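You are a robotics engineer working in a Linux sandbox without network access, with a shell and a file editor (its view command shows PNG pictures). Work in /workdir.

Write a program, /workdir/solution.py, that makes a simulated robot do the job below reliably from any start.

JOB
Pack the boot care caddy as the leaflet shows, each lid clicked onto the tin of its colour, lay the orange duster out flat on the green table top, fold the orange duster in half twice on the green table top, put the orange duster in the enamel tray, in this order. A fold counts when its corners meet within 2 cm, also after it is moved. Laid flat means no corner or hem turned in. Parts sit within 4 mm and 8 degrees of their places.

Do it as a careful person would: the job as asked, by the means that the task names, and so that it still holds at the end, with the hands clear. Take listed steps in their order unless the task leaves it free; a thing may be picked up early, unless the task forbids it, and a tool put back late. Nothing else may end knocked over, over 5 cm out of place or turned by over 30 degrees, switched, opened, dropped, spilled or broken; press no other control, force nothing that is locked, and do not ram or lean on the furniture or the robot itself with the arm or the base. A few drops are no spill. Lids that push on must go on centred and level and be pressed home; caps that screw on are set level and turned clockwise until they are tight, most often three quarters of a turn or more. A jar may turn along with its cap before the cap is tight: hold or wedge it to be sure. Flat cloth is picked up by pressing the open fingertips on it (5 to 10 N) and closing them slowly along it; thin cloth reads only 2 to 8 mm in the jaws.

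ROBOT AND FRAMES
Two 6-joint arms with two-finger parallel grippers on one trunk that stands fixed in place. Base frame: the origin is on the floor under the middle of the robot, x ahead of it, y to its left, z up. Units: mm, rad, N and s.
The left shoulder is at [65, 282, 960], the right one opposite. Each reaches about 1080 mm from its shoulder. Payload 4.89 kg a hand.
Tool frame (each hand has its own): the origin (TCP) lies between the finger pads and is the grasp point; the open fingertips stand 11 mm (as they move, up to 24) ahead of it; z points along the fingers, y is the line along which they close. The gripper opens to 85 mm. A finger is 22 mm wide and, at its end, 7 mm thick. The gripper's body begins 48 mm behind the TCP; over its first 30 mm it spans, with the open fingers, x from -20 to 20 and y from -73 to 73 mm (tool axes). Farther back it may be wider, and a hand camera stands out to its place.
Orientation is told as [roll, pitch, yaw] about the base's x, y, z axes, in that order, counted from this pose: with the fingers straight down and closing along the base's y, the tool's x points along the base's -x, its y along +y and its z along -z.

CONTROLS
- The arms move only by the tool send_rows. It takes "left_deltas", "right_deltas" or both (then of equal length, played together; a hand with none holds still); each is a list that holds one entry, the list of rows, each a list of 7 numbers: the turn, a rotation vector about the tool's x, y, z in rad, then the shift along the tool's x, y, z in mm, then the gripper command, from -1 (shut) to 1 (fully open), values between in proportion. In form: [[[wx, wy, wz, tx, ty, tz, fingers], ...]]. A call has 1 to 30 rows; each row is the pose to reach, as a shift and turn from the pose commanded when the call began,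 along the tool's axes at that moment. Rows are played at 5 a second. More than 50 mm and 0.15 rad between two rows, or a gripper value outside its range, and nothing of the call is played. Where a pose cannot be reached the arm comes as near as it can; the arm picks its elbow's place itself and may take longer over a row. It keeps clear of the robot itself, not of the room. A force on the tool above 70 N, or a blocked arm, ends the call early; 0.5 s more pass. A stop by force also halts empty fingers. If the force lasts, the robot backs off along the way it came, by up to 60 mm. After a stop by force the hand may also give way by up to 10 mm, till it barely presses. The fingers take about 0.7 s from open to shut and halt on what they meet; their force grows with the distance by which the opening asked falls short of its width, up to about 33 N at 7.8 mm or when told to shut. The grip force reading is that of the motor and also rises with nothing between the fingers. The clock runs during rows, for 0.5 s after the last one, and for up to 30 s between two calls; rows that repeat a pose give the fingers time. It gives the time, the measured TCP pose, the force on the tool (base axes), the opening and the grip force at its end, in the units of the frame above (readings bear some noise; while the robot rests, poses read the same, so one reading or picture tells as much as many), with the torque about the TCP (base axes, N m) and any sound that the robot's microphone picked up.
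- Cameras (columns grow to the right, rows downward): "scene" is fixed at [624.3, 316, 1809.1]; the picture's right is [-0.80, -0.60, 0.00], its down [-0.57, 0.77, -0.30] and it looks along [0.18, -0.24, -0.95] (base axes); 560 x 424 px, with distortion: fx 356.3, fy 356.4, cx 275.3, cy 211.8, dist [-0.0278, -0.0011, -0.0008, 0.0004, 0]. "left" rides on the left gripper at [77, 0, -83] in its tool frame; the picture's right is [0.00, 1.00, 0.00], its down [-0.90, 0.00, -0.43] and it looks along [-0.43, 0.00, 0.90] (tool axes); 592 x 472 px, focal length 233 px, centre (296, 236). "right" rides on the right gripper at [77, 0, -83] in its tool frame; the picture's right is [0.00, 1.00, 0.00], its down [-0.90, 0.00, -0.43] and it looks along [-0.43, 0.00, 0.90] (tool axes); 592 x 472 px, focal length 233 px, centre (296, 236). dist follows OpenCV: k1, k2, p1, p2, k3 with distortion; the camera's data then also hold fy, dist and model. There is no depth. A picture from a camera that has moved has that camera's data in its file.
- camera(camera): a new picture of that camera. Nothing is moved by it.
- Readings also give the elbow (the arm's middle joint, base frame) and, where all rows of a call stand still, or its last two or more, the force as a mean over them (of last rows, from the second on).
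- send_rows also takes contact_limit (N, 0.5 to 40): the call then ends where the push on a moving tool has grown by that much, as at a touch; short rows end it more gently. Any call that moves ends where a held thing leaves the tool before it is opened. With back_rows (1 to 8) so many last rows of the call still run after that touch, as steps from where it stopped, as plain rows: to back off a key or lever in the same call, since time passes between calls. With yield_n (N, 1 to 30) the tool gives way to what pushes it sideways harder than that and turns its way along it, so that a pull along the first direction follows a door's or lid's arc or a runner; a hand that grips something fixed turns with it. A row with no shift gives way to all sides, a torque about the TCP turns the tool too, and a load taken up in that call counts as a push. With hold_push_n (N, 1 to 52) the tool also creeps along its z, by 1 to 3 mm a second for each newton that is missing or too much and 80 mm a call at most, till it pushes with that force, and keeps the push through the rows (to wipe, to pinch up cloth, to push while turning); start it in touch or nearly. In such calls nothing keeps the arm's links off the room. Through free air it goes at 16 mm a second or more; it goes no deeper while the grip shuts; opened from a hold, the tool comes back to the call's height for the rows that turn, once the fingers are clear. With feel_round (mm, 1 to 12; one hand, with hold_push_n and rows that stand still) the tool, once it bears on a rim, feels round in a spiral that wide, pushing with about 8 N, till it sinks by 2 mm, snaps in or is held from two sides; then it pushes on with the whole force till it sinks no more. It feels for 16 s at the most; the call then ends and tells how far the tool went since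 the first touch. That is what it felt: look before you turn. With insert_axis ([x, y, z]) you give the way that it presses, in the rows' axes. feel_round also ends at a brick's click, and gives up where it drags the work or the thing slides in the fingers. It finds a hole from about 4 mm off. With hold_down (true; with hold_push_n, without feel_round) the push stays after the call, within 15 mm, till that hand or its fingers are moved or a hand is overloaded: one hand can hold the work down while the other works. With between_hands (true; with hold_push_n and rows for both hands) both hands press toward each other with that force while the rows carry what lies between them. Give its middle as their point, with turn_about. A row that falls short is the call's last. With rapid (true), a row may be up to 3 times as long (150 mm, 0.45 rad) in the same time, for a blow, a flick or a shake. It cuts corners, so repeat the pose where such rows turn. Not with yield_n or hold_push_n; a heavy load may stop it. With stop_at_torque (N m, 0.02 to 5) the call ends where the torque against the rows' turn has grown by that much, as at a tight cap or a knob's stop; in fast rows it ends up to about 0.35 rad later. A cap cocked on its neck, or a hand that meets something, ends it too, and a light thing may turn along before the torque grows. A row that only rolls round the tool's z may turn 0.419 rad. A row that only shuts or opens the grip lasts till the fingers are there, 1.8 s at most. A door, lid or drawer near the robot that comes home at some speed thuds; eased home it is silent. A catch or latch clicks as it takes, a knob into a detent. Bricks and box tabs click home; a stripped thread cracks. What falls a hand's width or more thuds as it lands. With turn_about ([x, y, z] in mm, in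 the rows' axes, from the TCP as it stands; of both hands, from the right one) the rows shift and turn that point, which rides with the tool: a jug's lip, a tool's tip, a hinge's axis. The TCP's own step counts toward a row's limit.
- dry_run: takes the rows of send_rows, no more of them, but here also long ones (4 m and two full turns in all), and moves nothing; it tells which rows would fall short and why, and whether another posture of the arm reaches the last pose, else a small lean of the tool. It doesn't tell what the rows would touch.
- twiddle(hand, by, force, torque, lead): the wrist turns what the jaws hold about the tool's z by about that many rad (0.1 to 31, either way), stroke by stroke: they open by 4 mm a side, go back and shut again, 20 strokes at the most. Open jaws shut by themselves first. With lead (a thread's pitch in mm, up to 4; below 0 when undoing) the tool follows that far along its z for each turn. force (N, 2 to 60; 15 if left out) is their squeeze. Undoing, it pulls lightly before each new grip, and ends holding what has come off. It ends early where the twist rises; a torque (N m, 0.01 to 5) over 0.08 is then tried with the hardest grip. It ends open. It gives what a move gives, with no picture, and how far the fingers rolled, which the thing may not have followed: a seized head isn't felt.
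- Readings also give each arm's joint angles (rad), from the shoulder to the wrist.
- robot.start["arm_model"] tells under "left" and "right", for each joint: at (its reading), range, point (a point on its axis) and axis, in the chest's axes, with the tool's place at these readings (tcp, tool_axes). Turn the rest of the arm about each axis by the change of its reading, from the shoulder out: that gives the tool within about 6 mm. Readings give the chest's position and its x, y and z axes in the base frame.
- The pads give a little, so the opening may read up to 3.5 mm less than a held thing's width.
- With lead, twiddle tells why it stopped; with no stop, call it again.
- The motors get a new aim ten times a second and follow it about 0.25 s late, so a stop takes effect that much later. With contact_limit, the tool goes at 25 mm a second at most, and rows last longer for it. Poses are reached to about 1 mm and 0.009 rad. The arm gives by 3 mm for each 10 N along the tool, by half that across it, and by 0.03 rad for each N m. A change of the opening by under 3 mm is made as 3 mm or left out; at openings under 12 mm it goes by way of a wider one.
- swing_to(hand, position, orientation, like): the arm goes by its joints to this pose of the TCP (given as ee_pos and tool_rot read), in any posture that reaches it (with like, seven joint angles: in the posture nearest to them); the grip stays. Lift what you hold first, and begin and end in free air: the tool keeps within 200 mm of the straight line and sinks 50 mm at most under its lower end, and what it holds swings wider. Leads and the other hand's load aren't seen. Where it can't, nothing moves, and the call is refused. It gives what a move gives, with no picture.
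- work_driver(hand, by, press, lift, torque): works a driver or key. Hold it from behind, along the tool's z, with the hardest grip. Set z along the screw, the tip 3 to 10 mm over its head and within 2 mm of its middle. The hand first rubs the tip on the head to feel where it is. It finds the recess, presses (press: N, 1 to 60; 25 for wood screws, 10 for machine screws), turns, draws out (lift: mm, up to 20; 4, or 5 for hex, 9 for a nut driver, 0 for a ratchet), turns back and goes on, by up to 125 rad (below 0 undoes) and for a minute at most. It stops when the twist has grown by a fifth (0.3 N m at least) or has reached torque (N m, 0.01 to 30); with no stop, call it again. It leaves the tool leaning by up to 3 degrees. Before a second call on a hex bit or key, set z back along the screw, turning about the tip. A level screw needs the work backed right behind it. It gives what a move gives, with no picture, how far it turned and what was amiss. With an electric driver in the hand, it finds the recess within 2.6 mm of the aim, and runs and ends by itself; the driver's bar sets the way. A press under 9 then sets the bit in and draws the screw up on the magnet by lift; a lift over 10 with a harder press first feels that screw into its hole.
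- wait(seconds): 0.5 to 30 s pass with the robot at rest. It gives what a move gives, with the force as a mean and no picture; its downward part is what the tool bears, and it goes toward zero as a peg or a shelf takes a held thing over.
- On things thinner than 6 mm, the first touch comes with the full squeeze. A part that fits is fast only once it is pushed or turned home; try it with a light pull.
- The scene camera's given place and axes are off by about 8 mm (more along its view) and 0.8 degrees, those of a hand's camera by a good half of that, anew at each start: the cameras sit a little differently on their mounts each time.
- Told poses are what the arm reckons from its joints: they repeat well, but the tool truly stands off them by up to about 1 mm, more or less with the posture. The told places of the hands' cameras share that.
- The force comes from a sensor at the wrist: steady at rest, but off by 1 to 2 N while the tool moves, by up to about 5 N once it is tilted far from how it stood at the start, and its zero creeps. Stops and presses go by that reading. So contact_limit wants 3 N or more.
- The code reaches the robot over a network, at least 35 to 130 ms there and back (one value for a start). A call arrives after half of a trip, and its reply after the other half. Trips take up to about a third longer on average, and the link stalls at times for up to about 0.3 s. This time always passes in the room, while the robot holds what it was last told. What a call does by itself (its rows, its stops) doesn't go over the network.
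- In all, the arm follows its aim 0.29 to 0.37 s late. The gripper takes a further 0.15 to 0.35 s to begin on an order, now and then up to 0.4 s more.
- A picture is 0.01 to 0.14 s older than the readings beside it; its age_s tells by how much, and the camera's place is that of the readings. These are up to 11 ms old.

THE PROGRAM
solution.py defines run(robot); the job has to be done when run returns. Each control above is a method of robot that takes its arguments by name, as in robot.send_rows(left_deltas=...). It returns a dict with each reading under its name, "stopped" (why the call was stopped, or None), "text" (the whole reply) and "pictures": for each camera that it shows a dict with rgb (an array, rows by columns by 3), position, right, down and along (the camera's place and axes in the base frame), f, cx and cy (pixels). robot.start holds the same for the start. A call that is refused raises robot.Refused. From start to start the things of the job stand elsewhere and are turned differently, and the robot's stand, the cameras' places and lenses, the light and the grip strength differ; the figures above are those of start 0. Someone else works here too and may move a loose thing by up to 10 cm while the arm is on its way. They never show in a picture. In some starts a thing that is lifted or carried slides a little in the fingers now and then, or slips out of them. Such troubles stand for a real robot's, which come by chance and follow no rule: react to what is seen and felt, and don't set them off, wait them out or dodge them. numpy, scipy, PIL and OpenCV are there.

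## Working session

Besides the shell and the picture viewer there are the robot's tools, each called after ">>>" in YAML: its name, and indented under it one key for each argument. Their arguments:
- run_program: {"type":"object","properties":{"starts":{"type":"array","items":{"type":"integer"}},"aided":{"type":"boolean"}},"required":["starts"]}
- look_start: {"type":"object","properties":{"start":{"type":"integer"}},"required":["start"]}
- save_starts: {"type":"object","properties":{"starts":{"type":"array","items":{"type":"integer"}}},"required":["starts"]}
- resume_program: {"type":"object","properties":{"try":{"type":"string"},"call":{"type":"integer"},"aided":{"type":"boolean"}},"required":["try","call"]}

Start 0 reads:
time_s: 0.0
left_ee_pos: [605.9, 304.0, 1025.0]
left_tool_rot: [0.0, 0.0, -0.002]
left_contact_force: [0.1, -0.2, 0.1]
left_moment: [0.03, 0.01, 0.0]
left_width: 85.1
left_grasp_force: 0.0
left_joint angles: [-0.033, 0.157, 0.0, 1.707, 1.864, 1.571, -0.035]
left_elbow: [127.0, 414.9, 1380.0]
right_ee_pos: [569.3, -183.1, 1081.6]
right_tool_rot: [0.002, -0.002, 0.0]
right_contact_force: [0.0, 0.0, 0.0]
right_moment: [0.01, 0.01, 0.0]
right_width: 85.1
right_grasp_force: 0.0
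right_joint angles: [0.194, 0.136, 0.0, 1.583, 1.721, 1.571, 0.194]
right_elbow: [114.9, -402.2, 1381.1]
chest position: [0.1, -0.1, 960.0]
chest axes: [[1.0, -0.0002, 0.0], [0.0002, 1.0, 0.0], [0.0, 0.0, 1.0]]
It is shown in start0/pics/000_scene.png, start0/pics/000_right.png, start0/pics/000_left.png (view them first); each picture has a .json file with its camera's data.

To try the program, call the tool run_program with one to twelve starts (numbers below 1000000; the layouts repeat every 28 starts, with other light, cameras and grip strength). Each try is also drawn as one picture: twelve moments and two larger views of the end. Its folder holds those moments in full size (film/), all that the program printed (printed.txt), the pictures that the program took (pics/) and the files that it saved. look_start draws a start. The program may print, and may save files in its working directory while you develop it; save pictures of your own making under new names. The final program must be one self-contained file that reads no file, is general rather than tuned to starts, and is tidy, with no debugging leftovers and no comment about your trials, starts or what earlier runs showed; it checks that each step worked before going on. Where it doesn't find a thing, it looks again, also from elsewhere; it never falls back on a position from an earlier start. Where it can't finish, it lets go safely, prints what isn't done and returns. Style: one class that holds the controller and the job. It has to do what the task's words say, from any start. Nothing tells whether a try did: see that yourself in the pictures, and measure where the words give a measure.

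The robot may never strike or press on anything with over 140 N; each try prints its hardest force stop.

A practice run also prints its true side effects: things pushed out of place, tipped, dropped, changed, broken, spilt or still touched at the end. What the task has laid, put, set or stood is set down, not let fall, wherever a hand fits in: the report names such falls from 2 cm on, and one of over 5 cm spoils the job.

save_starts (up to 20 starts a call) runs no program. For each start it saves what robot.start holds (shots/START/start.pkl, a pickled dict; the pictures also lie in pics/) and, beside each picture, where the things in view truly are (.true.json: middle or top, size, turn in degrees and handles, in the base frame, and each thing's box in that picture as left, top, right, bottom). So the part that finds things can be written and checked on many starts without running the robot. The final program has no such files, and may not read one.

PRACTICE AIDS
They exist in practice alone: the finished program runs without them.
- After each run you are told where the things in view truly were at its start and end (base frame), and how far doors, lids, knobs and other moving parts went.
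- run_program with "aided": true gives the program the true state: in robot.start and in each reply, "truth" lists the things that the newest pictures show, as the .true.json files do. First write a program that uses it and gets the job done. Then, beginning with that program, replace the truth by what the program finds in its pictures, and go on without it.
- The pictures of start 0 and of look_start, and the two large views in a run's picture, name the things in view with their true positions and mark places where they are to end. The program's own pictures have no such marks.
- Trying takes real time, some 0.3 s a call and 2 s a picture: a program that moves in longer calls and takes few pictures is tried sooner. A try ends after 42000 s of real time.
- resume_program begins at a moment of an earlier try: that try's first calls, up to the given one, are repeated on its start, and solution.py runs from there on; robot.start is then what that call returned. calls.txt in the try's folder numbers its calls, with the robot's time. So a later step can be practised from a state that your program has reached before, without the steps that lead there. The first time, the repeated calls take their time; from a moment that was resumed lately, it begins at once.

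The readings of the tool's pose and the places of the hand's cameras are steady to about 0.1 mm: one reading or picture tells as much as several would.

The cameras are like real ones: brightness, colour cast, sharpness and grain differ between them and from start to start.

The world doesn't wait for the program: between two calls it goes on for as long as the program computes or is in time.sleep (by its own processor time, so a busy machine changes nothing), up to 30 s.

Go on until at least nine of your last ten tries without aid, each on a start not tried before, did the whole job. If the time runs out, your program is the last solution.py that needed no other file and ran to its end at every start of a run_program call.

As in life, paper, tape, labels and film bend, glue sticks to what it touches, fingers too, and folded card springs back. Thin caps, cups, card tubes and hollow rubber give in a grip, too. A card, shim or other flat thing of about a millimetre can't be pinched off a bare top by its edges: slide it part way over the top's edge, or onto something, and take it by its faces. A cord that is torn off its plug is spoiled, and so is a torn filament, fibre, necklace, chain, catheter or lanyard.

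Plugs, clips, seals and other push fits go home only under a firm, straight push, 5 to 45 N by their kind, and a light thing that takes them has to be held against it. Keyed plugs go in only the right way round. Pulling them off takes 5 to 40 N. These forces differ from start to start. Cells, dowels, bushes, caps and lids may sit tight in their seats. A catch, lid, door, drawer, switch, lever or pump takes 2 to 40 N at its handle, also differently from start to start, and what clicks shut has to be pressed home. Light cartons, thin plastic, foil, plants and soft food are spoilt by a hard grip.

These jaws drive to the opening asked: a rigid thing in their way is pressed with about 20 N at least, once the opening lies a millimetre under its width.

```bash
cd /workdir; ls -laR . | head -50; cat start0/pics/*.json; nproc; free -g; python3 -c "import cv2, numpy, scipy; print(cv2.__version__, numpy.__version__, scipy.__version__)"; pip list 2>/dev/null
```

```text
.:
total 16
drwxr-xr-x  4 agent agent 4096 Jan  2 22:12 .
drwxr-xr-x 22 root  root  4096 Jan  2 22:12 ..
drwxr-xr-x  2 agent agent 4096 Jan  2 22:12 pics
drwxr-xr-x  3 agent agent 4096 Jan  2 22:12 start0

./pics:
total 8
drwxr-xr-x 2 agent agent 4096 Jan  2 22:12 .
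drwxr-xr-x 4 agent agent 4096 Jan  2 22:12 ..

./start0:
total 12
drwxr-xr-x 3 agent agent 4096 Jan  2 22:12 .
drwxr-xr-x 4 agent agent 4096 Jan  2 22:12 ..
drwxr-xr-x 2 agent agent 4096 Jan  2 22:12 pics

./start0/pics:
total 1432
drwxr-xr-x 2 agent agent   4096 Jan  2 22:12 .
drwxr-xr-x 3 agent agent   4096 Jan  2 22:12 ..
-rw-r--r-- 1 agent agent    193 Jan  1  1970 000_left.json
-rw-r--r-- 1 agent agent 517544 Jan  1  1970 000_left.png
-rw-r--r-- 1 agent agent    192 Jan  1  1970 000_right.json
-rw-r--r-- 1 agent agent 474774 Jan  1  1970 000_right.png
-rw-r--r-- 1 agent agent    276 Jan  1  1970 000_scene.json
-rw-r--r-- 1 agent agent 449172 Jan  1  1970 000_scene.png
{"position": [528.2, 303.8, 1108.5], "right": [0.0018, 1.0, 0.0011], "down": [0.9023, -0.0021, 0.4309], "along": [0.4309, 0.0001, -0.9024], "f": 233.2, "cx": 296.0, "cy": 236.0, "age_s": 0.038}{"position": [492.5, -183.5, 1163.9], "right": [0.0008, 1.0, 0.0021], "down": [0.902, -0.0015, 0.4318], "along": [0.4318, 0.0015, -0.902], "f": 233.2, "cx": 296.0, "cy": 236.0, "age_s": 0.025}{"position": [624.3, 316.0, 1809.1], "right": [-0.8018, -0.5976, 0.0], "down": [-0.5707, 0.7657, -0.2966], "along": [0.1773, -0.2378, -0.955], "f": 356.3, "cx": 275.3, "cy": 211.8, "fy": 356.4, "dist": [-0.0278, -0.0011, -0.0008, 0.0004, 0], "model": "radial", "age_s": 0.052}2
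               total        used        free      shared  buff/cache   available
Mem:               3           0           3           0           0           3
Swap:              0           0           0
4.12.0 2.3.5 1.16.1
```

View /workdir/start0/pics/000_scene.png

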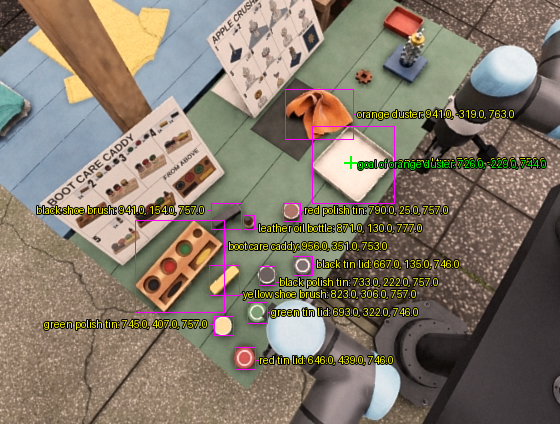

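View /workdir/start0/pics/000_left.png

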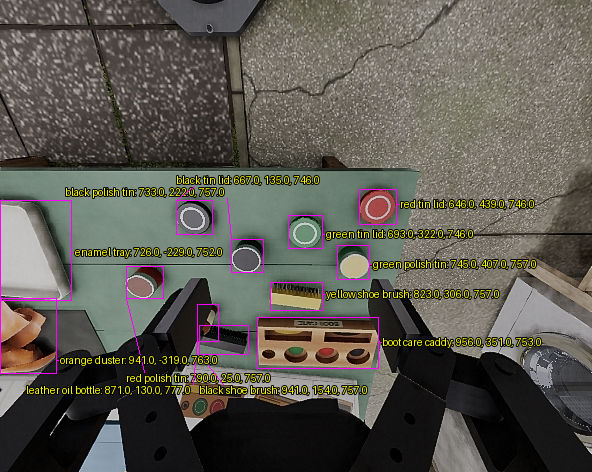

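View /workdir/start0/pics/000_right.png

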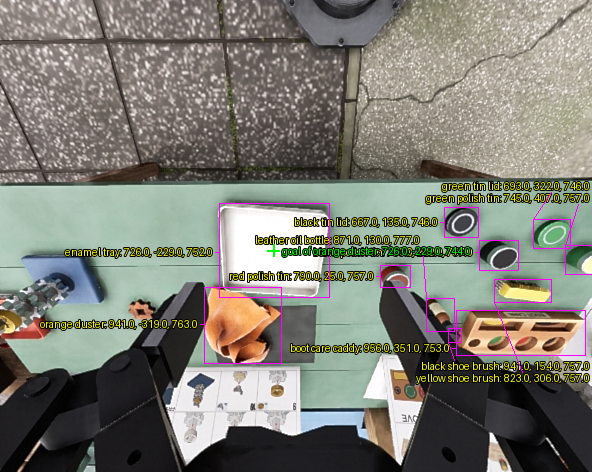

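>>> save_starts:
  starts: [0,1,2,3,4,5,6,7,8,9,10,11,12,13,14,15,16,17,18,19]

```text
shots/0: start.pkl, pics/000_scene.true.json, pics/000_right.true.json, pics/000_left.true.json
shots/1: start.pkl, pics/000_scene.true.json, pics/000_right.true.json, pics/000_left.true.json
shots/2: start.pkl, pics/000_scene.true.json, pics/000_right.true.json, pics/000_left.true.json
shots/3: start.pkl, pics/000_scene.true.json, pics/000_right.true.json, pics/000_left.true.json
shots/4: start.pkl, pics/000_scene.true.json, pics/000_right.true.json, pics/000_left.true.json
shots/5: start.pkl, pics/000_scene.true.json, pics/000_right.true.json, pics/000_left.true.json
shots/6: start.pkl, pics/000_scene.true.json, pics/000_right.true.json, pics/000_left.true.json
shots/7: start.pkl, pics/000_scene.true.json, pics/000_right.true.json, pics/000_left.true.json
shots/8: start.pkl, pics/000_scene.true.json, pics/000_right.true.json, pics/000_left.true.json
shots/9: start.pkl, pics/000_scene.true.json, pics/000_right.true.json, pics/000_left.true.json
shots/10: start.pkl, pics/000_scene.true.json, pics/000_right.true.json, pics/000_left.true.json
shots/11: start.pkl, pics/000_scene.true.json, pics/000_right.true.json, pics/000_left.true.json
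shots/12: start.pkl, pics/000_scene.true.json, pics/000_right.true.json, pics/000_left.true.json
shots/13: start.pkl, pics/000_scene.true.json, pics/000_right.true.json, pics/000_left.true.json
shots/14: start.pkl, pics/000_scene.true.json, pics/000_right.true.json, pics/000_left.true.json
shots/15: start.pkl, pics/000_scene.true.json, pics/000_right.true.json, pics/000_left.true.json
shots/16: start.pkl, pics/000_scene.true.json, pics/000_right.true.json, pics/000_left.true.json
shots/17: start.pkl, pics/000_scene.true.json, pics/000_right.true.json, pics/000_left.true.json
shots/18: start.pkl, pics/000_scene.true.json, pics/000_right.true.json, pics/000_left.true.json
shots/19: start.pkl, pics/000_scene.true.json, pics/000_right.true.json, pics/000_left.true.json
```

```bash
cd /workdir; ls shots shots/0 shots/0/pics; cat shots/0/pics/*scene.true.json
```

```text
shots:
0
1
10
11
12
13
14
15
16
17
18
19
2
3
4
5
6
7
8
9

shots/0:
pics
start.pkl

shots/0/pics:
000_left.json
000_left.png
000_left.true.json
000_right.json
000_right.png
000_right.true.json
000_scene.json
000_scene.png
000_scene.true.json
{"time_s": 0.0, "things": [{"name": "boot care caddy", "centre": [956.0, 351.0, 753.0], "size": [250.0, 116.0, 26.0], "yaw": -92.0, "tilt": 0, "foot_top_z": [740.0, 766.0], "box": [135, 220, 224, 312]}, {"name": "black polish tin", "centre": [733.0, 222.0, 757.0], "size": [50.0, 50.0, 34.0], "yaw": 140.0, "tilt": 0, "foot_top_z": [740.0, 774.0], "box": [259, 266, 275, 285]}, {"name": "red polish tin", "centre": [790.0, 25.0, 757.0], "size": [50.0, 50.0, 34.0], "yaw": -13.0, "tilt": 0, "foot_top_z": [740.0, 774.0], "box": [283, 203, 300, 221]}, {"name": "green polish tin", "centre": [745.0, 407.0, 757.0], "size": [50.0, 50.0, 34.0], "yaw": 74.0, "tilt": 0, "foot_top_z": [740.0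, 774.0], "box": [214, 316, 233, 335]}, {"name": "black shoe brush", "centre": [941.0, 154.0, 757.0], "size": [96.0, 28.0, 34.0], "yaw": -108.0, "tilt": 0, "foot_top_z": [740.0, 774.0], "box": [211, 203, 241, 229]}, {"name": "yellow shoe brush", "centre": [823.0, 306.0, 757.0], "size": [96.0, 28.0, 34.0], "yaw": -99.0, "tilt": 0, "foot_top_z": [740.0, 774.0], "box": [209, 265, 239, 295]}, {"name": "leather oil bottle", "centre": [871.0, 130.0, 777.0], "size": [28.0, 28.0, 75.0], "yaw": -4.0, "tilt": 0, "foot_top_z": [740.0, 815.0], "box": [243, 215, 254, 229]}, {"name": "black tin lid", "centre": [667.0, 135.0, 746.0], "size": [57.0, 57.0, 12.0], "yaw": -94.0, "tilt": 0, "foot_top_z": [740.0, 752.0], "box": [293, 256, 312, 275]}, {"name": "red tin lid", "centre": [646.0, 439.0, 746.0], "size": [57.0, 57.0, 12.0], "yaw": 39.0, "tilt": 0, "foot_top_z": [740.0, 752.0], "box": [235, 347, 255, 369]}, {"name": "green tin lid", "centre": [693.0, 322.0, 746.0], "size": [57.0, 57.0, 12.0], "yaw": -125.0, "tilt": 0, "foot_top_z": [740.0, 752.0], "box": [247, 302, 267, 323]}, {"name": "orange duster", "centre": [941.0, -319.0, 763.0], "corners": [[1020.0, -264.0, 745.0], [893.0, -220.0, 747.0], [813.0, -361.0, 753.0], [953.0, -403.0, 749.0]], "top_z": 822.0, "own_corners": [[997.0, -248.0, 744.0], [1008.0, -305.0, 750.0], [828.0, -340.0, 741.0], [893.0, -220.0, 747.0]], "lies_open": 0.28, "box": [285, 89, 353, 139]}, {"name": "green table top", "top": [850.0, -210.0, 740.0], "size": [1420.0, 520.0], "yaw": -90.0}, {"name": "tray", "top": [726.0, -229.0, 744.0], "size": [194.0, 184.0], "yaw": -95.0}, {"name": "enamel tray", "centre": [726.0, -229.0, 752.0], "size": [200.0, 190.0, 25.0], "yaw": -95.0, "tilt": 0, "foot_top_z": [740.0, 765.0], "box": [312, 126, 394, 203]}]}
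```

>>> save_starts:
  starts: [20,21,22,23,24,25,26,27]

```text
shots/20: start.pkl, pics/000_scene.true.json, pics/000_right.true.json, pics/000_left.true.json
shots/21: start.pkl, pics/000_scene.true.json, pics/000_right.true.json, pics/000_left.true.json
shots/22: start.pkl, pics/000_scene.true.json, pics/000_right.true.json, pics/000_left.true.json
shots/23: start.pkl, pics/000_scene.true.json, pics/000_right.true.json, pics/000_left.true.json
shots/24: start.pkl, pics/000_scene.true.json, pics/000_right.true.json, pics/000_left.true.json
shots/25: start.pkl, pics/000_scene.true.json, pics/000_right.true.json, pics/000_left.true.json
shots/26: start.pkl, pics/000_scene.true.json, pics/000_right.true.json, pics/000_left.true.json
shots/27: start.pkl, pics/000_scene.true.json, pics/000_right.true.json, pics/000_left.true.json
```

```bash
cd /workdir; python3 -c "
import pickle,numpy as np
s=pickle.load(open('shots/0/start.pkl','rb'))
for k,v in s.items():
    if k=='pictures':
        for c,p in v.items(): print(c,{a:(b.shape if hasattr(b,'shape') and b.ndim==3 else b) for a,b in p.items()})
    else: print(k,repr(v))
"
cat > mont.py <<'E'
import sys,cv2,numpy as np
def mont(files,cols,out,scale=1.0,labels=None):
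    ims=[cv2.imread(f) if isinstance(f,str) else f for f in files]
    ims=[cv2.resize(i,None,fx=scale,fy=scale,interpolation=cv2.INTER_CUBIC if scale>1 else cv2.INTER_AREA) for i in ims]
    h=max(i.shape[0] for i in ims);w=max(i.shape[1] for i in ims)
    rows=(len(ims)+cols-1)//cols
    M=np.zeros((rows*h,cols*w,3),np.uint8)
    for k,i in enumerate(ims):
        i=i.copy()
        if labels is not None: cv2.putText(i,str(labels[k]),(5,18),0,0.6,(255,255,0),2)
        M[k//cols*h:k//cols*h+i.shape[0],k%cols*w:k%cols*w+i.shape[1]]=i
    cv2.imwrite(out,M)
if __name__=='__main__':
    out=sys.argv[1];cols=int(sys.argv[2]);sc=float(sys.argv[3])
    mont(sys.argv[4:],cols,out,sc,[f.replace('/pics','')[-24:] for f in sys.argv[4:]])
E
mkdir -p v; python3 mont.py v/a.png 3 1 shots/{0,1,2,3,4,5,6,7,8}/pics/000_scene.png
```

```text
stopped None
text 'time_s: 0.0\nleft_ee_pos: [605.9, 304.0, 1025.0]\nleft_tool_rot: [0.0, 0.0, -0.002]\nleft_contact_force: [0.1, -0.2, 0.1]\nleft_moment: [0.03, 0.01, 0.0]\nleft_width: 85.1\nleft_grasp_force: 0.0\nleft_joint angles: [-0.033, 0.157, 0.0, 1.707, 1.864, 1.571, -0.035]\nleft_elbow: [127.0, 414.9, 1380.0]\nright_ee_pos: [569.3, -183.1, 1081.6]\nright_tool_rot: [0.002, -0.002, 0.0]\nright_contact_force: [0.0, 0.0, 0.0]\nright_moment: [0.01, 0.01, 0.0]\nright_width: 85.1\nright_grasp_force: 0.0\nright_joint angles: [0.194, 0.136, 0.0, 1.583, 1.721, 1.571, 0.194]\nright_elbow: [114.9, -402.2, 1381.1]\nchest position: [0.1, -0.1, 960.0]\nchest axes: [[1.0, -0.0002, 0.0], [0.0002, 1.0, 0.0], [0.0, 0.0, 1.0]]'
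time_s 0.0
left_ee_pos [605.9, 304.0, 1025.0]
left_tool_rot [0.0, 0.0, -0.002]
left_contact_force [0.1, -0.2, 0.1]
left_moment [0.03, 0.01, 0.0]
left_width 85.1
left_grasp_force 0.0
left_joint angles [-0.033, 0.157, 0.0, 1.707, 1.864, 1.571, -0.035]
left_elbow [127.0, 414.9, 1380.0]
right_ee_pos [569.3, -183.1, 1081.6]
right_tool_rot [0.002, -0.002, 0.0]
right_contact_force [0.0, 0.0, 0.0]
right_moment [0.01, 0.01, 0.0]
right_width 85.1
right_grasp_force 0.0
right_joint angles [0.194, 0.136, 0.0, 1.583, 1.721, 1.571, 0.194]
right_elbow [114.9, -402.2, 1381.1]
chest position [0.1, -0.1, 960.0]
chest axes [[1.0, -0.0002, 0.0], [0.0002, 1.0, 0.0], [0.0, 0.0, 1.0]]
scene {'position': array([ 624.3,  316. , 1809.1]), 'right': array([-0.8018, -0.5976,  0.    ]), 'down': array([-0.5707,  0.7657, -0.2966]), 'along': array([ 0.1773, -0.2378, -0.955 ]), 'f': 356.3, 'cx': 275.3, 'cy': 211.8, 'fy': 356.4, 'dist': array([-0.0278, -0.0011, -0.0008,  0.0004,  0.    ]), 'model': 'radial', 'age_s': 0.052, 'rgb': (424, 560, 3)}
right {'position': array([ 492.5, -183.5, 1163.9]), 'right': array([8.0e-04, 1.0e+00, 2.1e-03]), 'down': array([ 0.902 , -0.0015,  0.4318]), 'along': array([ 0.4318,  0.0015, -0.902 ]), 'f': 233.2, 'cx': 296.0, 'cy': 236.0, 'age_s': 0.025, 'rgb': (472, 592, 3)}
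left {'position': array([ 528.2,  303.8, 1108.5]), 'right': array([0.0018, 1.    , 0.0011]), 'down': array([ 0.9023, -0.0021,  0.4309]), 'along': array([ 4.309e-01,  1.000e-04, -9.024e-01]), 'f': 233.2, 'cx': 296.0, 'cy': 236.0, 'age_s': 0.038, 'rgb': (472, 592, 3)}
arm_model {'left': {'at': [-0.03334, 0.15656, 0.00017, 1.70658, 1.86331, 1.57045, -0.03456], 'range': [[-2.96706, 2.96706], [-1.65806, 1.95477], [0.0, 0.0], [0.03491, 2.86234], [-1.15192, 4.76475], [-2.96706, 2.96706], [-3.05433, 3.05433]], 'point': [[60.0, 420.0, 0.0], [64.6, 282.1, 0.0], [64.6, 282.1, 0.0], [126.4, 415.2, 419.8], [501.6, 427.8, 306.9], [505.8, 300.8, 306.9], [605.8, 304.1, 206.9]], 'axis': [[0.0, 0.0, -1.0], [-0.0334, 0.9994, 0.0], [0.0, 0.0, 0.0], [-0.0334, 0.9994, 0.0], [0.0334, -0.9994, 0.0], [0.9994, 0.0334, 0.0004], [-0.0004, 0.0003, 1.0]], 'slides': [False, False, False, False, False, False, False], 'tcp': [605.9, 304.1, 64.9], 'tool_axes': [[-1.0, 0.0011, -0.0004], [0.0011, 1.0, -0.0003], [0.0004, -0.0003, -1.0]]}, 'right': {'at': [0.1946, 0.13544, 0.0, 1.58319, 1.7202, 1.56992, 0.19443], 'range': [[-2.96706, 2.96706], [-1.65806, 1.95477], [0.0, 0.0], [0.03491, 2.86234], [-1.15192, 4.76475], [-2.96706, 2.96706], [-3.05433, 3.05433]], 'point': [[60.0, -420.0, 0.0], [33.3, -284.6, 0.0], [33.3, -284.6, 0.0], [115.0, -402.0, 421.1], [495.4, -327.1, 363.3], [470.8, -202.5, 363.3], [569.1, -183.0, 263.5]], 'axis': [[0.0, 0.0, 1.0], [-0.1933, 0.9811, 0.0], [0.0, 0.0, 0.0], [-0.1933, 0.9811, 0.0], [0.1933, -0.9811, 0.0], [-0.9811, -0.1933, -0.0015], [0.0013, 0.0011, -1.0]], 'slides': [False, False, False, False, False, False, False], 'tcp': [569.3, -182.9, 121.5], 'tool_axes': [[-1.0, 0.0, -0.0013], [0.0, 1.0, 0.0011], [0.0013, 0.0011, -1.0]]}}
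```

View /workdir/v/a.png

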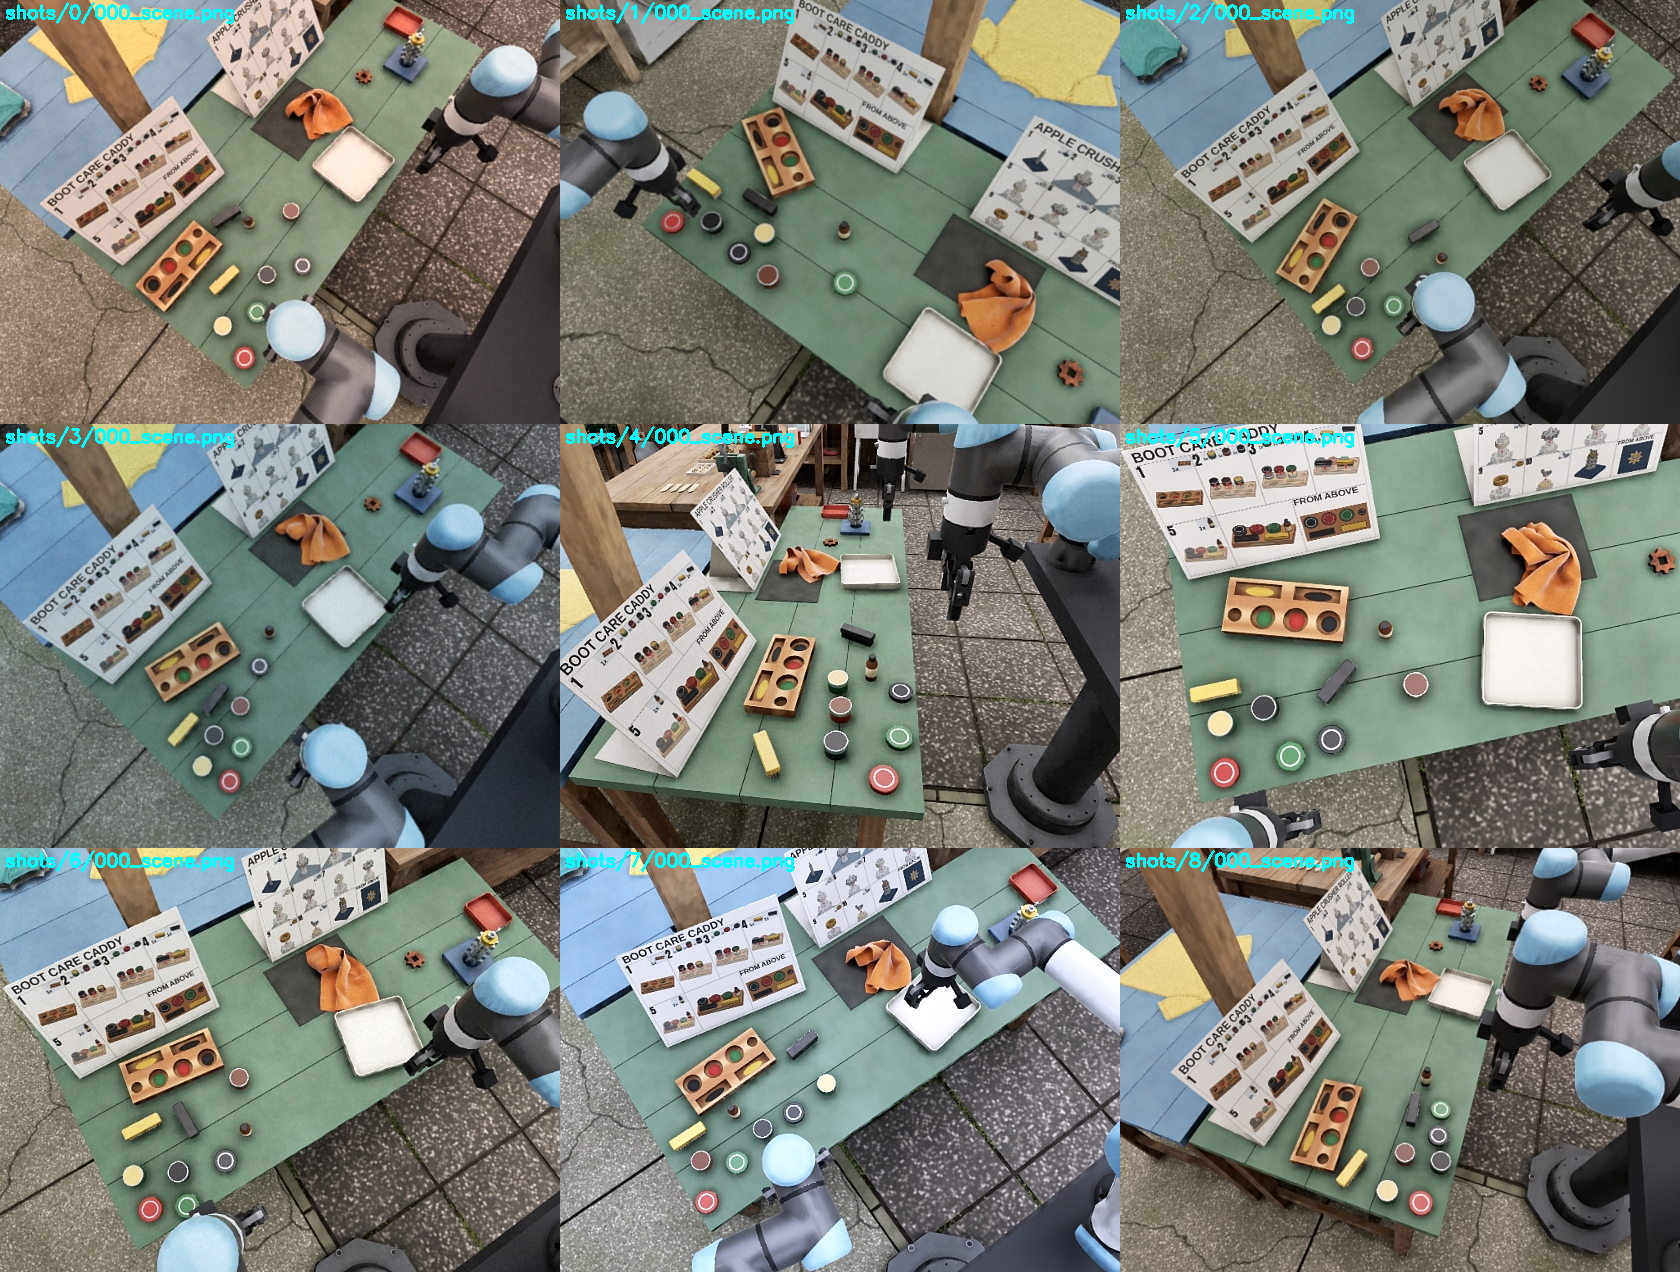

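```bash
cd /workdir; python3 mont.py v/a.png 3 1 shots/{9,10,11,12,13,14,15,16,17}/pics/000_scene.png;  python3 mont.py v/b.png 3 1 shots/{18,19,20,21,22,23,24,25,26,27}/pics/000_scene.png
python3 - <<'E'
import json,pickle
for s in range(28):
    T={}
    for c in ['scene','left','right']:
        for t in json.load(open(f'shots/{s}/pics/000_{c}.true.json'))['things']: T[t['name']]=t
    st=pickle.load(open(f'shots/{s}/start.pkl','rb'))
    print('---',s,st['chest position'],st['left_ee_pos'],st['left_tool_rot'],st['right_ee_pos'],st['right_tool_rot'], st['pictures']['left']['rgb'].shape, st['pictures']['left']['f'],st['pictures']['scene']['rgb'].shape)
    for n in ['green table top','boot care caddy','enamel tray']:
        t=T.get(n); print('  ',n,t and (t.get('top') or t.get('centre'),t['size'],t['yaw']),end='')
    print()
    print('   ',[(n.split()[0]+n.split()[-1],[int(a) for a in t['centre'][:2]])+((t['yaw'],) if 'brush' in n else ())+((t['tilt'],) if t.get('tilt') else ()) for n,t in T.items() if 'centre' in t and n not in ('boot care caddy','enamel tray')])
E
```

```text
--- 0 [0.1, -0.1, 960.0] [605.9, 304.0, 1025.0] [0.0, 0.0, -0.002] [569.3, -183.1, 1081.6] [0.002, -0.002, 0.0] (472, 592, 3) 233.2 (424, 560, 3)
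   green table top ([850.0, -210.0, 740.0], [1420.0, 520.0], -90.0)   boot care caddy ([956.0, 351.0, 753.0], [250.0, 116.0, 26.0], -92.0)   enamel tray ([726.0, -229.0, 752.0], [200.0, 190.0, 25.0], -95.0)
    [('blacktin', [733, 222]), ('redtin', [790, 25]), ('greentin', [745, 407]), ('blackbrush', [941, 154], -108.0), ('yellowbrush', [823, 306], -99.0), ('leatherbottle', [871, 130]), ('blacklid', [667, 135]), ('redlid', [646, 439]), ('greenlid', [693, 322]), ('orangeduster', [941, -319])]
--- 1 [-0.0, 0.1, 960.0] [649.7, 276.6, 989.7] [0.0, 0.0, 0.002] [547.6, -311.8, 1057.7] [0.0, 0.002, 0.0] (472, 592, 3) 233.2 (424, 560, 3)
   green table top ([850.0, -260.0, 740.0], [1420.0, 520.0], -90.0)   boot care caddy ([957.0, 293.0, 753.0], [250.0, 116.0, 26.0], -122.0)   enamel tray ([727.0, -347.0, 752.0], [200.0, 190.0, 25.0], -91.0)
    [('blacktin', [697, 294]), ('redtin', [669, 93]), ('greentin', [748, 166]), ('blackbrush', [810, 232], -88.0), ('yellowbrush', [769, 386], -92.0), ('leatherbottle', [864, 10]), ('blacklid', [677, 193]), ('redlid', [642, 383]), ('greenlid', [763, -63]), ('orangeduster', [938, -393])]
--- 2 [0.0, 0.1, 959.9] [620.7, 191.8, 1046.0] [0.0, 0.0, 0.0] [513.9, -223.7, 1056.3] [0.0, -0.001, -0.002] (472, 592, 3) 233.2 (424, 560, 3)
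   green table top ([850.0, -260.0, 740.0], [1420.0, 520.0], -90.0)   boot care caddy ([942.0, 282.0, 753.0], [250.0, 116.0, 26.0], 109.0)   enamel tray ([740.0, -289.0, 752.0], [200.0, 190.0, 25.0], -97.0)
    [('blacktin', [738, 312]), ('redtin', [792, 214]), ('greentin', [744, 393]), ('blackbrush', [768, 32], -99.0), ('yellowbrush', [803, 355], -93.0), ('leatherbottle', [677, 49]), ('blacklid', [662, 130]), ('redlid', [644, 373]), ('greenlid', [671, 235]), ('orangeduster', [952, -349])]
--- 3 [0.0, -0.0, 960.0] [534.3, 169.1, 1041.3] [0.0, 0.0, 0.0] [607.2, -239.3, 1008.1] [0.0, -0.002, 0.0] (472, 592, 3) 233.2 (424, 560, 3)
   green table top ([850.0, -260.0, 740.0], [1420.0, 520.0], -90.0)   boot care caddy ([936.0, 190.0, 753.0], [250.0, 116.0, 26.0], 76.0)   enamel tray ([717.0, -239.0, 752.0], [200.0, 190.0, 25.0], -96.0)
    [('blacktin', [743, 296]), ('redtin', [744, 192]), ('greentin', [711, 374]), ('blackbrush', [812, 224], -83.0), ('yellowbrush', [817, 342], -87.0), ('leatherbottle', [828, -19]), ('blacklid', [785, 71]), ('redlid', [631, 355]), ('greenlid', [669, 270]), ('orangeduster', [950, -360])]
--- 4 [-0.0, -0.1, 959.9] [572.2, 206.4, 1044.0] [0.0, 0.0, 0.0] [679.9, -292.9, 1000.5] [0.0, 0.0, 0.0] (472, 592, 3) 233.2 (424, 560, 3)
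   green table top ([850.0, -260.0, 740.0], [1420.0, 520.0], -90.0)   boot care caddy ([916.0, 132.0, 753.0], [250.0, 116.0, 26.0], 87.0)   enamel tray ([723.0, -375.0, 752.0], [200.0, 190.0, 25.0], -84.0)
    [('blacktin', [765, 334]), ('redtin', [763, 241]), ('greentin', [778, 158]), ('blackbrush', [741, -23], 156.0), ('yellowbrush', [901, 368], 121.0), ('leatherbottle', [699, 120]), ('blacklid', [628, 166]), ('redlid', [666, 394]), ('greenlid', [635, 295]), ('orangeduster', [950, -398]), ('rustydisc', [880, -590])]
--- 5 [-0.0, -0.0, 960.0] [539.9, 245.4, 1029.0] [0.0, 0.0, 0.0] [547.6, -241.0, 1087.6] [0.0, 0.0, 0.0] (472, 592, 3) 233.2 (424, 560, 3)
   green table top ([850.0, -260.0, 740.0], [1420.0, 520.0], -90.0)   boot care caddy ([938.0, 215.0, 753.0], [250.0, 116.0, 26.0], 73.0)   enamel tray ([729.0, -257.0, 752.0], [200.0, 190.0, 25.0], -106.0)
    [('blacktin', [746, 290]), ('redtin', [728, -14]), ('greentin', [732, 379]), ('blackbrush', [768, 139], -50.0), ('yellowbrush', [800, 382], -90.0), ('leatherbottle', [851, 22]), ('blacklid', [658, 172]), ('redlid', [639, 391]), ('greenlid', [643, 258]), ('orangeduster', [930, -335])]
--- 6 [0.1, -0.0, 960.0] [521.4, 207.4, 1087.9] [0.0, 0.002, 0.0] [588.3, -269.7, 1074.3] [0.0, -0.002, 0.0] (472, 592, 3) 233.2 (424, 560, 3)
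   green table top ([850.0, -260.0, 740.0], [1420.0, 520.0], -90.0)   boot care caddy ([951.0, 167.0, 753.0], [250.0, 116.0, 26.0], 83.0)   enamel tray ([738.0, -353.0, 752.0], [200.0, 190.0, 25.0], -104.0)
    [('blacktin', [698, 277]), ('redtin', [826, 33]), ('greentin', [746, 374]), ('blackbrush', [802, 203], -180.0), ('yellowbrush', [844, 305], -92.0), ('leatherbottle', [701, 87]), ('blacklid', [664, 168]), ('redlid', [658, 378]), ('greenlid', [619, 299]), ('orangeduster', [952, -366])]
--- 7 [-0.1, 0.1, 960.0] [525.1, 195.4, 1078.7] [0.0, 0.0, -0.002] [707.4, -282.0, 1026.0] [0.0, 0.0, 0.0] (472, 592, 3) 233.2 (424, 560, 3)
   green table top ([850.0, -260.0, 740.0], [1420.0, 520.0], -90.0)   boot care caddy ([920.0, 197.0, 753.0], [250.0, 116.0, 26.0], -87.0)   enamel tray ([746.0, -376.0, 752.0], [200.0, 190.0, 25.0], -81.0)
    [('blacktin', [727, 201]), ('redtin', [748, 375]), ('greentin', [731, -2]), ('blackbrush', [862, -13], 97.0), ('yellowbrush', [823, 370], -90.0), ('leatherbottle', [808, 238]), ('blacklid', [721, 111]), ('redlid', [656, 418]), ('greenlid', [696, 303]), ('orangeduster', [951, -336])]
--- 8 [-0.1, -0.0, 960.0] [582.8, 250.5, 1089.2] [0.0, 0.0, 0.0] [571.7, -165.1, 1008.2] [0.002, 0.0, 0.0] (472, 592, 3) 233.2 (424, 560, 3)
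   green table top ([850.0, -210.0, 740.0], [1420.0, 520.0], -90.0)   boot care caddy ([949.0, 327.0, 753.0], [250.0, 116.0, 26.0], 96.0)   enamel tray ([721.0, -296.0, 752.0], [200.0, 190.0, 25.0], -94.0)
    [('blacktin', [633, 337]), ('redtin', [725, 346]), ('greentin', [735, 449]), ('blackbrush', [743, 214], -82.0), ('yellowbrush', [837, 425], -105.0), ('leatherbottle', [737, 108]), ('blacklid', [657, 263]), ('redlid', [652, 445]), ('greenlid', [670, 185]), ('orangeduster', [934, -309])]
--- 9 [-0.2, 0.1, 960.1] [701.7, 330.2, 1046.4] [0.0, 0.0, 0.0] [638.7, -291.8, 1067.7] [0.0, 0.0, 0.0] (472, 592, 3) 233.2 (424, 560, 3)
   green table top ([850.0, -260.0, 740.0], [1420.0, 520.0], -90.0)   boot care caddy ([966.0, 296.0, 753.0], [250.0, 116.0, 26.0], -71.0)   enamel tray ([737.0, -313.0, 752.0], [200.0, 190.0, 25.0], -79.0)
    [('blacktin', [720, 298]), ('redtin', [745, 210]), ('greentin', [687, 50]), ('blackbrush', [826, 170], -74.0), ('yellowbrush', [798, 374], -176.0), ('leatherbottle', [880, -17]), ('blacklid', [659, 206]), ('redlid', [652, 397]), ('greenlid', [628, 301]), ('orangeduster', [943, -376])]
--- 10 [0.2, -0.0, 960.2] [677.2, 240.8, 1010.3] [0.0, 0.0, 0.002] [531.3, -178.4, 1077.2] [0.0, 0.0, 0.0] (472, 592, 3) 233.2 (424, 560, 3)
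   green table top ([850.0, -260.0, 740.0], [1420.0, 520.0], -90.0)   boot care caddy ([946.0, 277.0, 753.0], [250.0, 116.0, 26.0], -75.0)   enamel tray None
    [('blacktin', [709, 285]), ('redtin', [791, 96]), ('greentin', [743, 385]), ('blackbrush', [791, 244], -78.0), ('yellowbrush', [821, 374], -93.0), ('leatherbottle', [639, 77]), ('blacklid', [686, 170]), ('redlid', [651, 403]), ('greenlid', [610, 312]), ('orangeduster', [931, -355])]
--- 11 [0.0, 0.1, 960.0] [525.7, 194.4, 1082.0] [0.0, 0.0, 0.0] [637.8, -325.1, 1040.9] [0.0, -0.002, -0.002] (472, 592, 3) 233.2 (424, 560, 3)
   green table top ([850.0, -260.0, 740.0], [1420.0, 520.0], -90.0)   boot care caddy ([917.0, 186.0, 753.0], [250.0, 116.0, 26.0], -92.0)   enamel tray ([739.0, -307.0, 752.0], [200.0, 190.0, 25.0], -99.0)
    [('blacktin', [770, -9]), ('redtin', [668, 138]), ('greentin', [753, 159]), ('blackbrush', [785, 323], 172.0), ('yellowbrush', [803, 402], -33.0), ('leatherbottle', [649, -71]), ('blacklid', [649, 217]), ('redlid', [648, 374]), ('greenlid', [659, 293]), ('orangeduster', [939, -324])]
--- 12 [0.0, 0.1, 960.1] [528.5, 189.3, 1093.7] [0.0, 0.0, 0.0] [665.0, -243.3, 1071.4] [-0.002, 0.0, 0.0] (472, 592, 3) 233.2 (424, 560, 3)
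   green table top ([850.0, -260.0, 740.0], [1420.0, 520.0], -90.0)   boot care caddy ([952.0, 210.0, 753.0], [250.0, 116.0, 26.0], 72.0)   enamel tray ([731.0, -286.0, 752.0], [200.0, 190.0, 25.0], -80.0)
    [('blacktin', [745, 336]), ('redtin', [758, 46]), ('greentin', [739, 212]), ('blackbrush', [816, 220], -89.0), ('yellowbrush', [822, 380], -81.0), ('leatherbottle', [661, 50]), ('blacklid', [651, 150]), ('redlid', [664, 396]), ('greenlid', [647, 273]), ('orangeduster', [955, -353])]
--- 13 [-0.0, 0.1, 959.9] [623.4, 245.4, 1077.4] [0.0, 0.0, 0.0] [684.3, -313.2, 992.5] [0.0, -0.002, 0.0] (472, 592, 3) 233.2 (424, 560, 3)
   green table top ([850.0, -210.0, 740.0], [1420.0, 520.0], -90.0)   boot care caddy ([950.0, 309.0, 753.0], [250.0, 116.0, 26.0], 76.0)   enamel tray ([727.0, -242.0, 752.0], [200.0, 190.0, 25.0], -91.0)
    [('blacktin', [739, 356]), ('redtin', [731, 253]), ('greentin', [732, 428]), ('blackbrush', [810, 273], 73.0), ('yellowbrush', [824, 428], -83.0), ('leatherbottle', [766, 38]), ('blacklid', [648, 254]), ('redlid', [655, 366]), ('greenlid', [861, 40]), ('orangeduster', [942, -294]), ('rustydisc', [880, -540]), ('rollernut', [790, -675])]
--- 14 [-0.1, 0.1, 960.0] [668.0, 315.7, 1027.2] [0.0, 0.002, 0.0] [701.8, -272.6, 1007.6] [0.0, 0.0, 0.0] (472, 592, 3) 233.2 (424, 560, 3)
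   green table top ([850.0, -260.0, 740.0], [1420.0, 520.0], -90.0)   boot care caddy ([928.0, 141.0, 753.0], [250.0, 116.0, 26.0], 104.0)   enamel tray ([745.0, -221.0, 752.0], [200.0, 190.0, 25.0], -105.0)
    [('blacktin', [721, 298]), ('redtin', [651, 220]), ('greentin', [751, 393]), ('blackbrush', [749, 178], -101.0), ('yellowbrush', [862, 367], -79.0), ('leatherbottle', [796, 82]), ('blacklid', [649, 427]), ('redlid', [637, 298]), ('greenlid', [675, 57]), ('orangeduster', [956, -359]), ('rustydisc', [880, -590])]
--- 15 [0.1, -0.1, 960.1] [674.0, 295.7, 1011.9] [-0.002, 0.0, 0.0] [627.3, -284.8, 1081.9] [0.0, 0.0, 0.0] (472, 592, 3) 233.2 (424, 560, 3)
   green table top ([850.0, -260.0, 740.0], [1420.0, 520.0], -90.0)   boot care caddy ([933.0, 289.0, 753.0], [250.0, 116.0, 26.0], -93.0)   enamel tray ([747.0, -314.0, 752.0], [200.0, 190.0, 25.0], -87.0)
    [('blacktin', [742, 292]), ('redtin', [729, -8]), ('greentin', [739, 406]), ('blackbrush', [815, 225], -95.0), ('yellowbrush', [832, 344], -91.0), ('leatherbottle', [646, -24]), ('blacklid', [676, 108]), ('redlid', [633, 396]), ('greenlid', [623, 238]), ('orangeduster', [942, -343])]
--- 16 [0.1, -0.1, 960.1] [499.1, 488.8, 1005.7] [0.0, 0.0, 0.0] [559.4, 31.8, 1054.6] [0.002, 0.0, 0.0] (472, 592, 3) 233.2 (424, 560, 3)
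   green table top ([960.0, 350.0, 740.0], [1420.0, 520.0], 0.0)   boot care caddy ([390.0, 502.0, 753.0], [250.0, 116.0, 26.0], 174.0)   enamel tray None
    [('blacktin', [329, 377]), ('redtin', [705, 268]), ('greentin', [361, 247]), ('blackbrush', [572, 257], 99.0), ('yellowbrush', [359, 309], -3.0), ('leatherbottle', [648, 386]), ('blacklid', [447, 171]), ('redlid', [318, 157]), ('greenlid', [472, 321]), ('orangeduster', [1020, 445]), ('leafletleaflet', [495, 684])]
--- 17 [0.2, 0.1, 960.2] [546.4, 125.5, 1027.2] [0.0, 0.0, 0.002] [666.5, -403.5, 1070.3] [-0.002, 0.0, 0.002] (472, 592, 3) 233.2 (424, 560, 3)
   green table top ([850.0, -360.0, 740.0], [1420.0, 520.0], -90.0)   boot care caddy ([926.0, 202.0, 753.0], [250.0, 116.0, 26.0], -94.0)   enamel tray ([754.0, -312.0, 752.0], [200.0, 190.0, 25.0], -93.0)
    [('blacktin', [808, 147]), ('redtin', [759, -19]), ('greentin', [740, 234]), ('blackbrush', [645, 2], -79.0), ('yellowbrush', [806, 279], -87.0), ('leatherbottle', [943, -21]), ('blacklid', [709, 108]), ('redlid', [658, 298]), ('greenlid', [657, 209]), ('orangeduster', [961, -448])]
--- 18 [-0.1, -0.1, 960.0] [644.2, 316.2, 1028.6] [-0.002, 0.0, -0.002] [627.0, -267.3, 999.1] [0.0, 0.0, 0.0] (472, 592, 3) 233.2 (424, 560, 3)
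   green table top ([850.0, -260.0, 740.0], [1420.0, 520.0], -90.0)   boot care caddy ([959.0, 300.0, 753.0], [250.0, 116.0, 26.0], 64.0)   enamel tray ([731.0, -315.0, 752.0], [200.0, 190.0, 25.0], -78.0)
    [('blacktin', [821, 14]), ('redtin', [738, 238]), ('greentin', [735, 379]), ('blackbrush', [805, 175], 80.0), ('yellowbrush', [802, 345], -89.0), ('leatherbottle', [743, 133]), ('blacklid', [643, 196]), ('redlid', [658, 398]), ('greenlid', [651, 290]), ('orangeduster', [953, -384])]
--- 19 [-0.0, 0.0, 959.9] [602.8, 253.8, 1056.5] [0.0, -0.002, 0.0] [624.6, -229.9, 1045.0] [0.0, 0.0, -0.002] (472, 592, 3) 233.2 (424, 560, 3)
   green table top ([850.0, -210.0, 740.0], [1420.0, 520.0], -90.0)   boot care caddy ([969.0, 362.0, 753.0], [250.0, 116.0, 26.0], -78.0)   enamel tray ([715.0, -183.0, 752.0], [200.0, 190.0, 25.0], -97.0)
    [('blacktin', [765, 204]), ('redtin', [852, 43]), ('greentin', [707, 409]), ('blackbrush', [854, 159], 109.0), ('yellowbrush', [792, 389], -77.0), ('leatherbottle', [657, 175]), ('blacklid', [668, 246]), ('redlid', [620, 460]), ('greenlid', [622, 342]), ('orangeduster', [943, -335])]
--- 20 [0.1, -0.1, 960.0] [529.5, 184.2, 1054.7] [0.0, 0.0, 0.0] [573.5, -297.1, 1070.8] [0.0, 0.0, 0.0] (472, 592, 3) 233.2 (424, 560, 3)
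   green table top ([850.0, -260.0, 740.0], [1420.0, 520.0], -90.0)   boot care caddy ([971.0, 286.0, 753.0], [250.0, 116.0, 26.0], 82.0)   enamel tray ([713.0, -315.0, 752.0], [200.0, 190.0, 25.0], -88.0)
    [('blacktin', [734, 263]), ('redtin', [763, 48]), ('greentin', [686, 384]), ('blackbrush', [803, 239], -90.0), ('yellowbrush', [769, 367], -111.0), ('leatherbottle', [847, 134]), ('blacklid', [655, 204]), ('redlid', [665, 76]), ('greenlid', [650, 289]), ('orangeduster', [958, -383])]
--- 21 [0.0, -0.1, 960.2] [624.9, 264.3, 989.9] [0.0, 0.0, 0.0] [694.1, -299.8, 1052.4] [0.0, 0.0, 0.0] (472, 592, 3) 233.2 (424, 560, 3)
   green table top ([850.0, -260.0, 740.0], [1420.0, 520.0], -90.0)   boot care caddy ([971.0, 293.0, 753.0], [250.0, 116.0, 26.0], 71.0)   enamel tray ([728.0, -339.0, 752.0], [200.0, 190.0, 25.0], -95.0)
    [('blacktin', [813, 226]), ('redtin', [762, -12]), ('greentin', [727, 379]), ('blackbrush', [641, 356], 73.0), ('yellowbrush', [972, 17], -15.0), ('leatherbottle', [859, 8]), ('blacklid', [740, 129]), ('redlid', [646, 207]), ('greenlid', [820, 318]), ('orangeduster', [937, -371])]
--- 22 [0.0, 0.0, 960.1] [576.9, 305.7, 1057.3] [0.0, 0.0, 0.0] [511.1, -229.8, 1062.4] [0.0, 0.0, 0.0] (472, 592, 3) 233.2 (424, 560, 3)
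   green table top ([850.0, -260.0, 740.0], [1420.0, 520.0], -90.0)   boot care caddy ([951.0, 247.0, 753.0], [250.0, 116.0, 26.0], 68.0)   enamel tray ([719.0, -243.0, 752.0], [200.0, 190.0, 25.0], -82.0)
    [('blacktin', [743, 303]), ('redtin', [746, 233]), ('greentin', [751, 378]), ('blackbrush', [807, 214], -92.0), ('yellowbrush', [813, 342], -88.0), ('leatherbottle', [809, 110]), ('blacklid', [668, 231]), ('redlid', [673, 340]), ('greenlid', [720, 117]), ('orangeduster', [942, -341])]
--- 23 [-0.0, 0.0, 959.9] [704.0, 246.2, 1011.4] [0.0, 0.0, -0.002] [555.2, -274.3, 1014.2] [0.0, 0.0, 0.0] (472, 592, 3) 233.2 (424, 560, 3)
   green table top ([850.0, -260.0, 740.0], [1420.0, 520.0], -90.0)   boot care caddy ([935.0, 182.0, 753.0], [250.0, 116.0, 26.0], -89.0)   enamel tray ([727.0, -310.0, 752.0], [200.0, 190.0, 25.0], -95.0)
    [('blacktin', [737, 289]), ('redtin', [816, 249]), ('greentin', [740, 385]), ('blackbrush', [750, 151], -168.0), ('yellowbrush', [807, 371], -88.0), ('leatherbottle', [791, -40]), ('blacklid', [771, 51]), ('redlid', [640, 385]), ('greenlid', [649, 237]), ('orangeduster', [938, -355])]
--- 24 [0.0, -0.1, 960.1] [648.2, 303.6, 1092.3] [0.0, 0.0, 0.0] [655.2, -247.0, 1030.8] [0.0, 0.0, 0.0] (472, 592, 3) 233.2 (424, 560, 3)
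   green table top ([850.0, -260.0, 740.0], [1420.0, 520.0], -90.0)   boot care caddy ([979.0, 297.0, 753.0], [250.0, 116.0, 26.0], 106.0)   enamel tray ([732.0, -331.0, 752.0], [200.0, 190.0, 25.0], -99.0)
    [('blacktin', [748, 321]), ('redtin', [829, 10]), ('greentin', [738, 426]), ('blackbrush', [774, 139], 19.0), ('yellowbrush', [849, 264], -99.0), ('leatherbottle', [857, 110]), ('blacklid', [636, 167]), ('redlid', [643, 361]), ('greenlid', [640, 272]), ('orangeduster', [948, -381])]
--- 25 [-0.2, 0.2, 960.0] [542.4, 141.8, 999.9] [0.0, 0.0, 0.0] [524.5, -321.9, 1026.9] [0.0, 0.0, 0.0] (472, 592, 3) 233.2 (424, 560, 3)
   green table top ([850.0, -260.0, 740.0], [1420.0, 520.0], -90.0)   boot care caddy ([924.0, 208.0, 753.0], [250.0, 116.0, 26.0], 80.0)   enamel tray ([738.0, -380.0, 752.0], [200.0, 190.0, 25.0], -86.0)
    [('blacktin', [743, 326]), ('redtin', [727, 228]), ('greentin', [662, 305]), ('blackbrush', [808, 248], -90.0), ('yellowbrush', [808, 376], -87.0), ('leatherbottle', [740, -28]), ('blacklid', [726, 73]), ('redlid', [643, 154]), ('greenlid', [657, 388]), ('orangeduster', [938, -340])]
--- 26 [-0.1, -0.1, 959.8] [534.7, 565.9, 1005.0] [0.0, 0.0, 0.0] [559.9, 22.4, 1056.7] [0.002, 0.0, 0.0] (472, 592, 3) 233.2 (424, 560, 3)
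   green table top ([910.0, 400.0, 740.0], [1420.0, 520.0], 0.0)   boot care caddy ([447.0, 510.0, 753.0], [250.0, 116.0, 26.0], -149.0)   enamel tray None
    [('blacktin', [256, 471]), ('redtin', [417, 298]), ('greentin', [250, 324]), ('blackbrush', [545, 334], 164.0), ('yellowbrush', [367, 368], 179.0), ('leatherbottle', [335, 318]), ('blacklid', [524, 222]), ('redlid', [269, 226]), ('greenlid', [410, 211]), ('orangeduster', [970, 499]), ('leafletleaflet', [445, 734])]
--- 27 [0.1, 0.2, 959.9] [576.9, 197.4, 1023.9] [-0.002, -0.002, 0.002] [643.0, -390.5, 988.4] [0.0, 0.0, 0.0] (472, 592, 3) 233.2 (424, 560, 3)
   green table top ([850.0, -310.0, 740.0], [1420.0, 520.0], -90.0)   boot care caddy ([917.0, 233.0, 753.0], [250.0, 116.0, 26.0], -90.0)   enamel tray ([725.0, -390.0, 752.0], [200.0, 190.0, 25.0], -91.0)
    [('blacktin', [768, -29]), ('redtin', [740, 207]), ('greentin', [735, 313]), ('blackbrush', [773, 71], -56.0), ('yellowbrush', [820, 317], -83.0), ('leatherbottle', [1016, 191]), ('blacklid', [683, 118]), ('redlid', [654, 345]), ('greenlid', [662, 243]), ('orangeduster', [942, -393]), ('rustydisc', [880, -640]), ('rollernut', [790, -775])]
```

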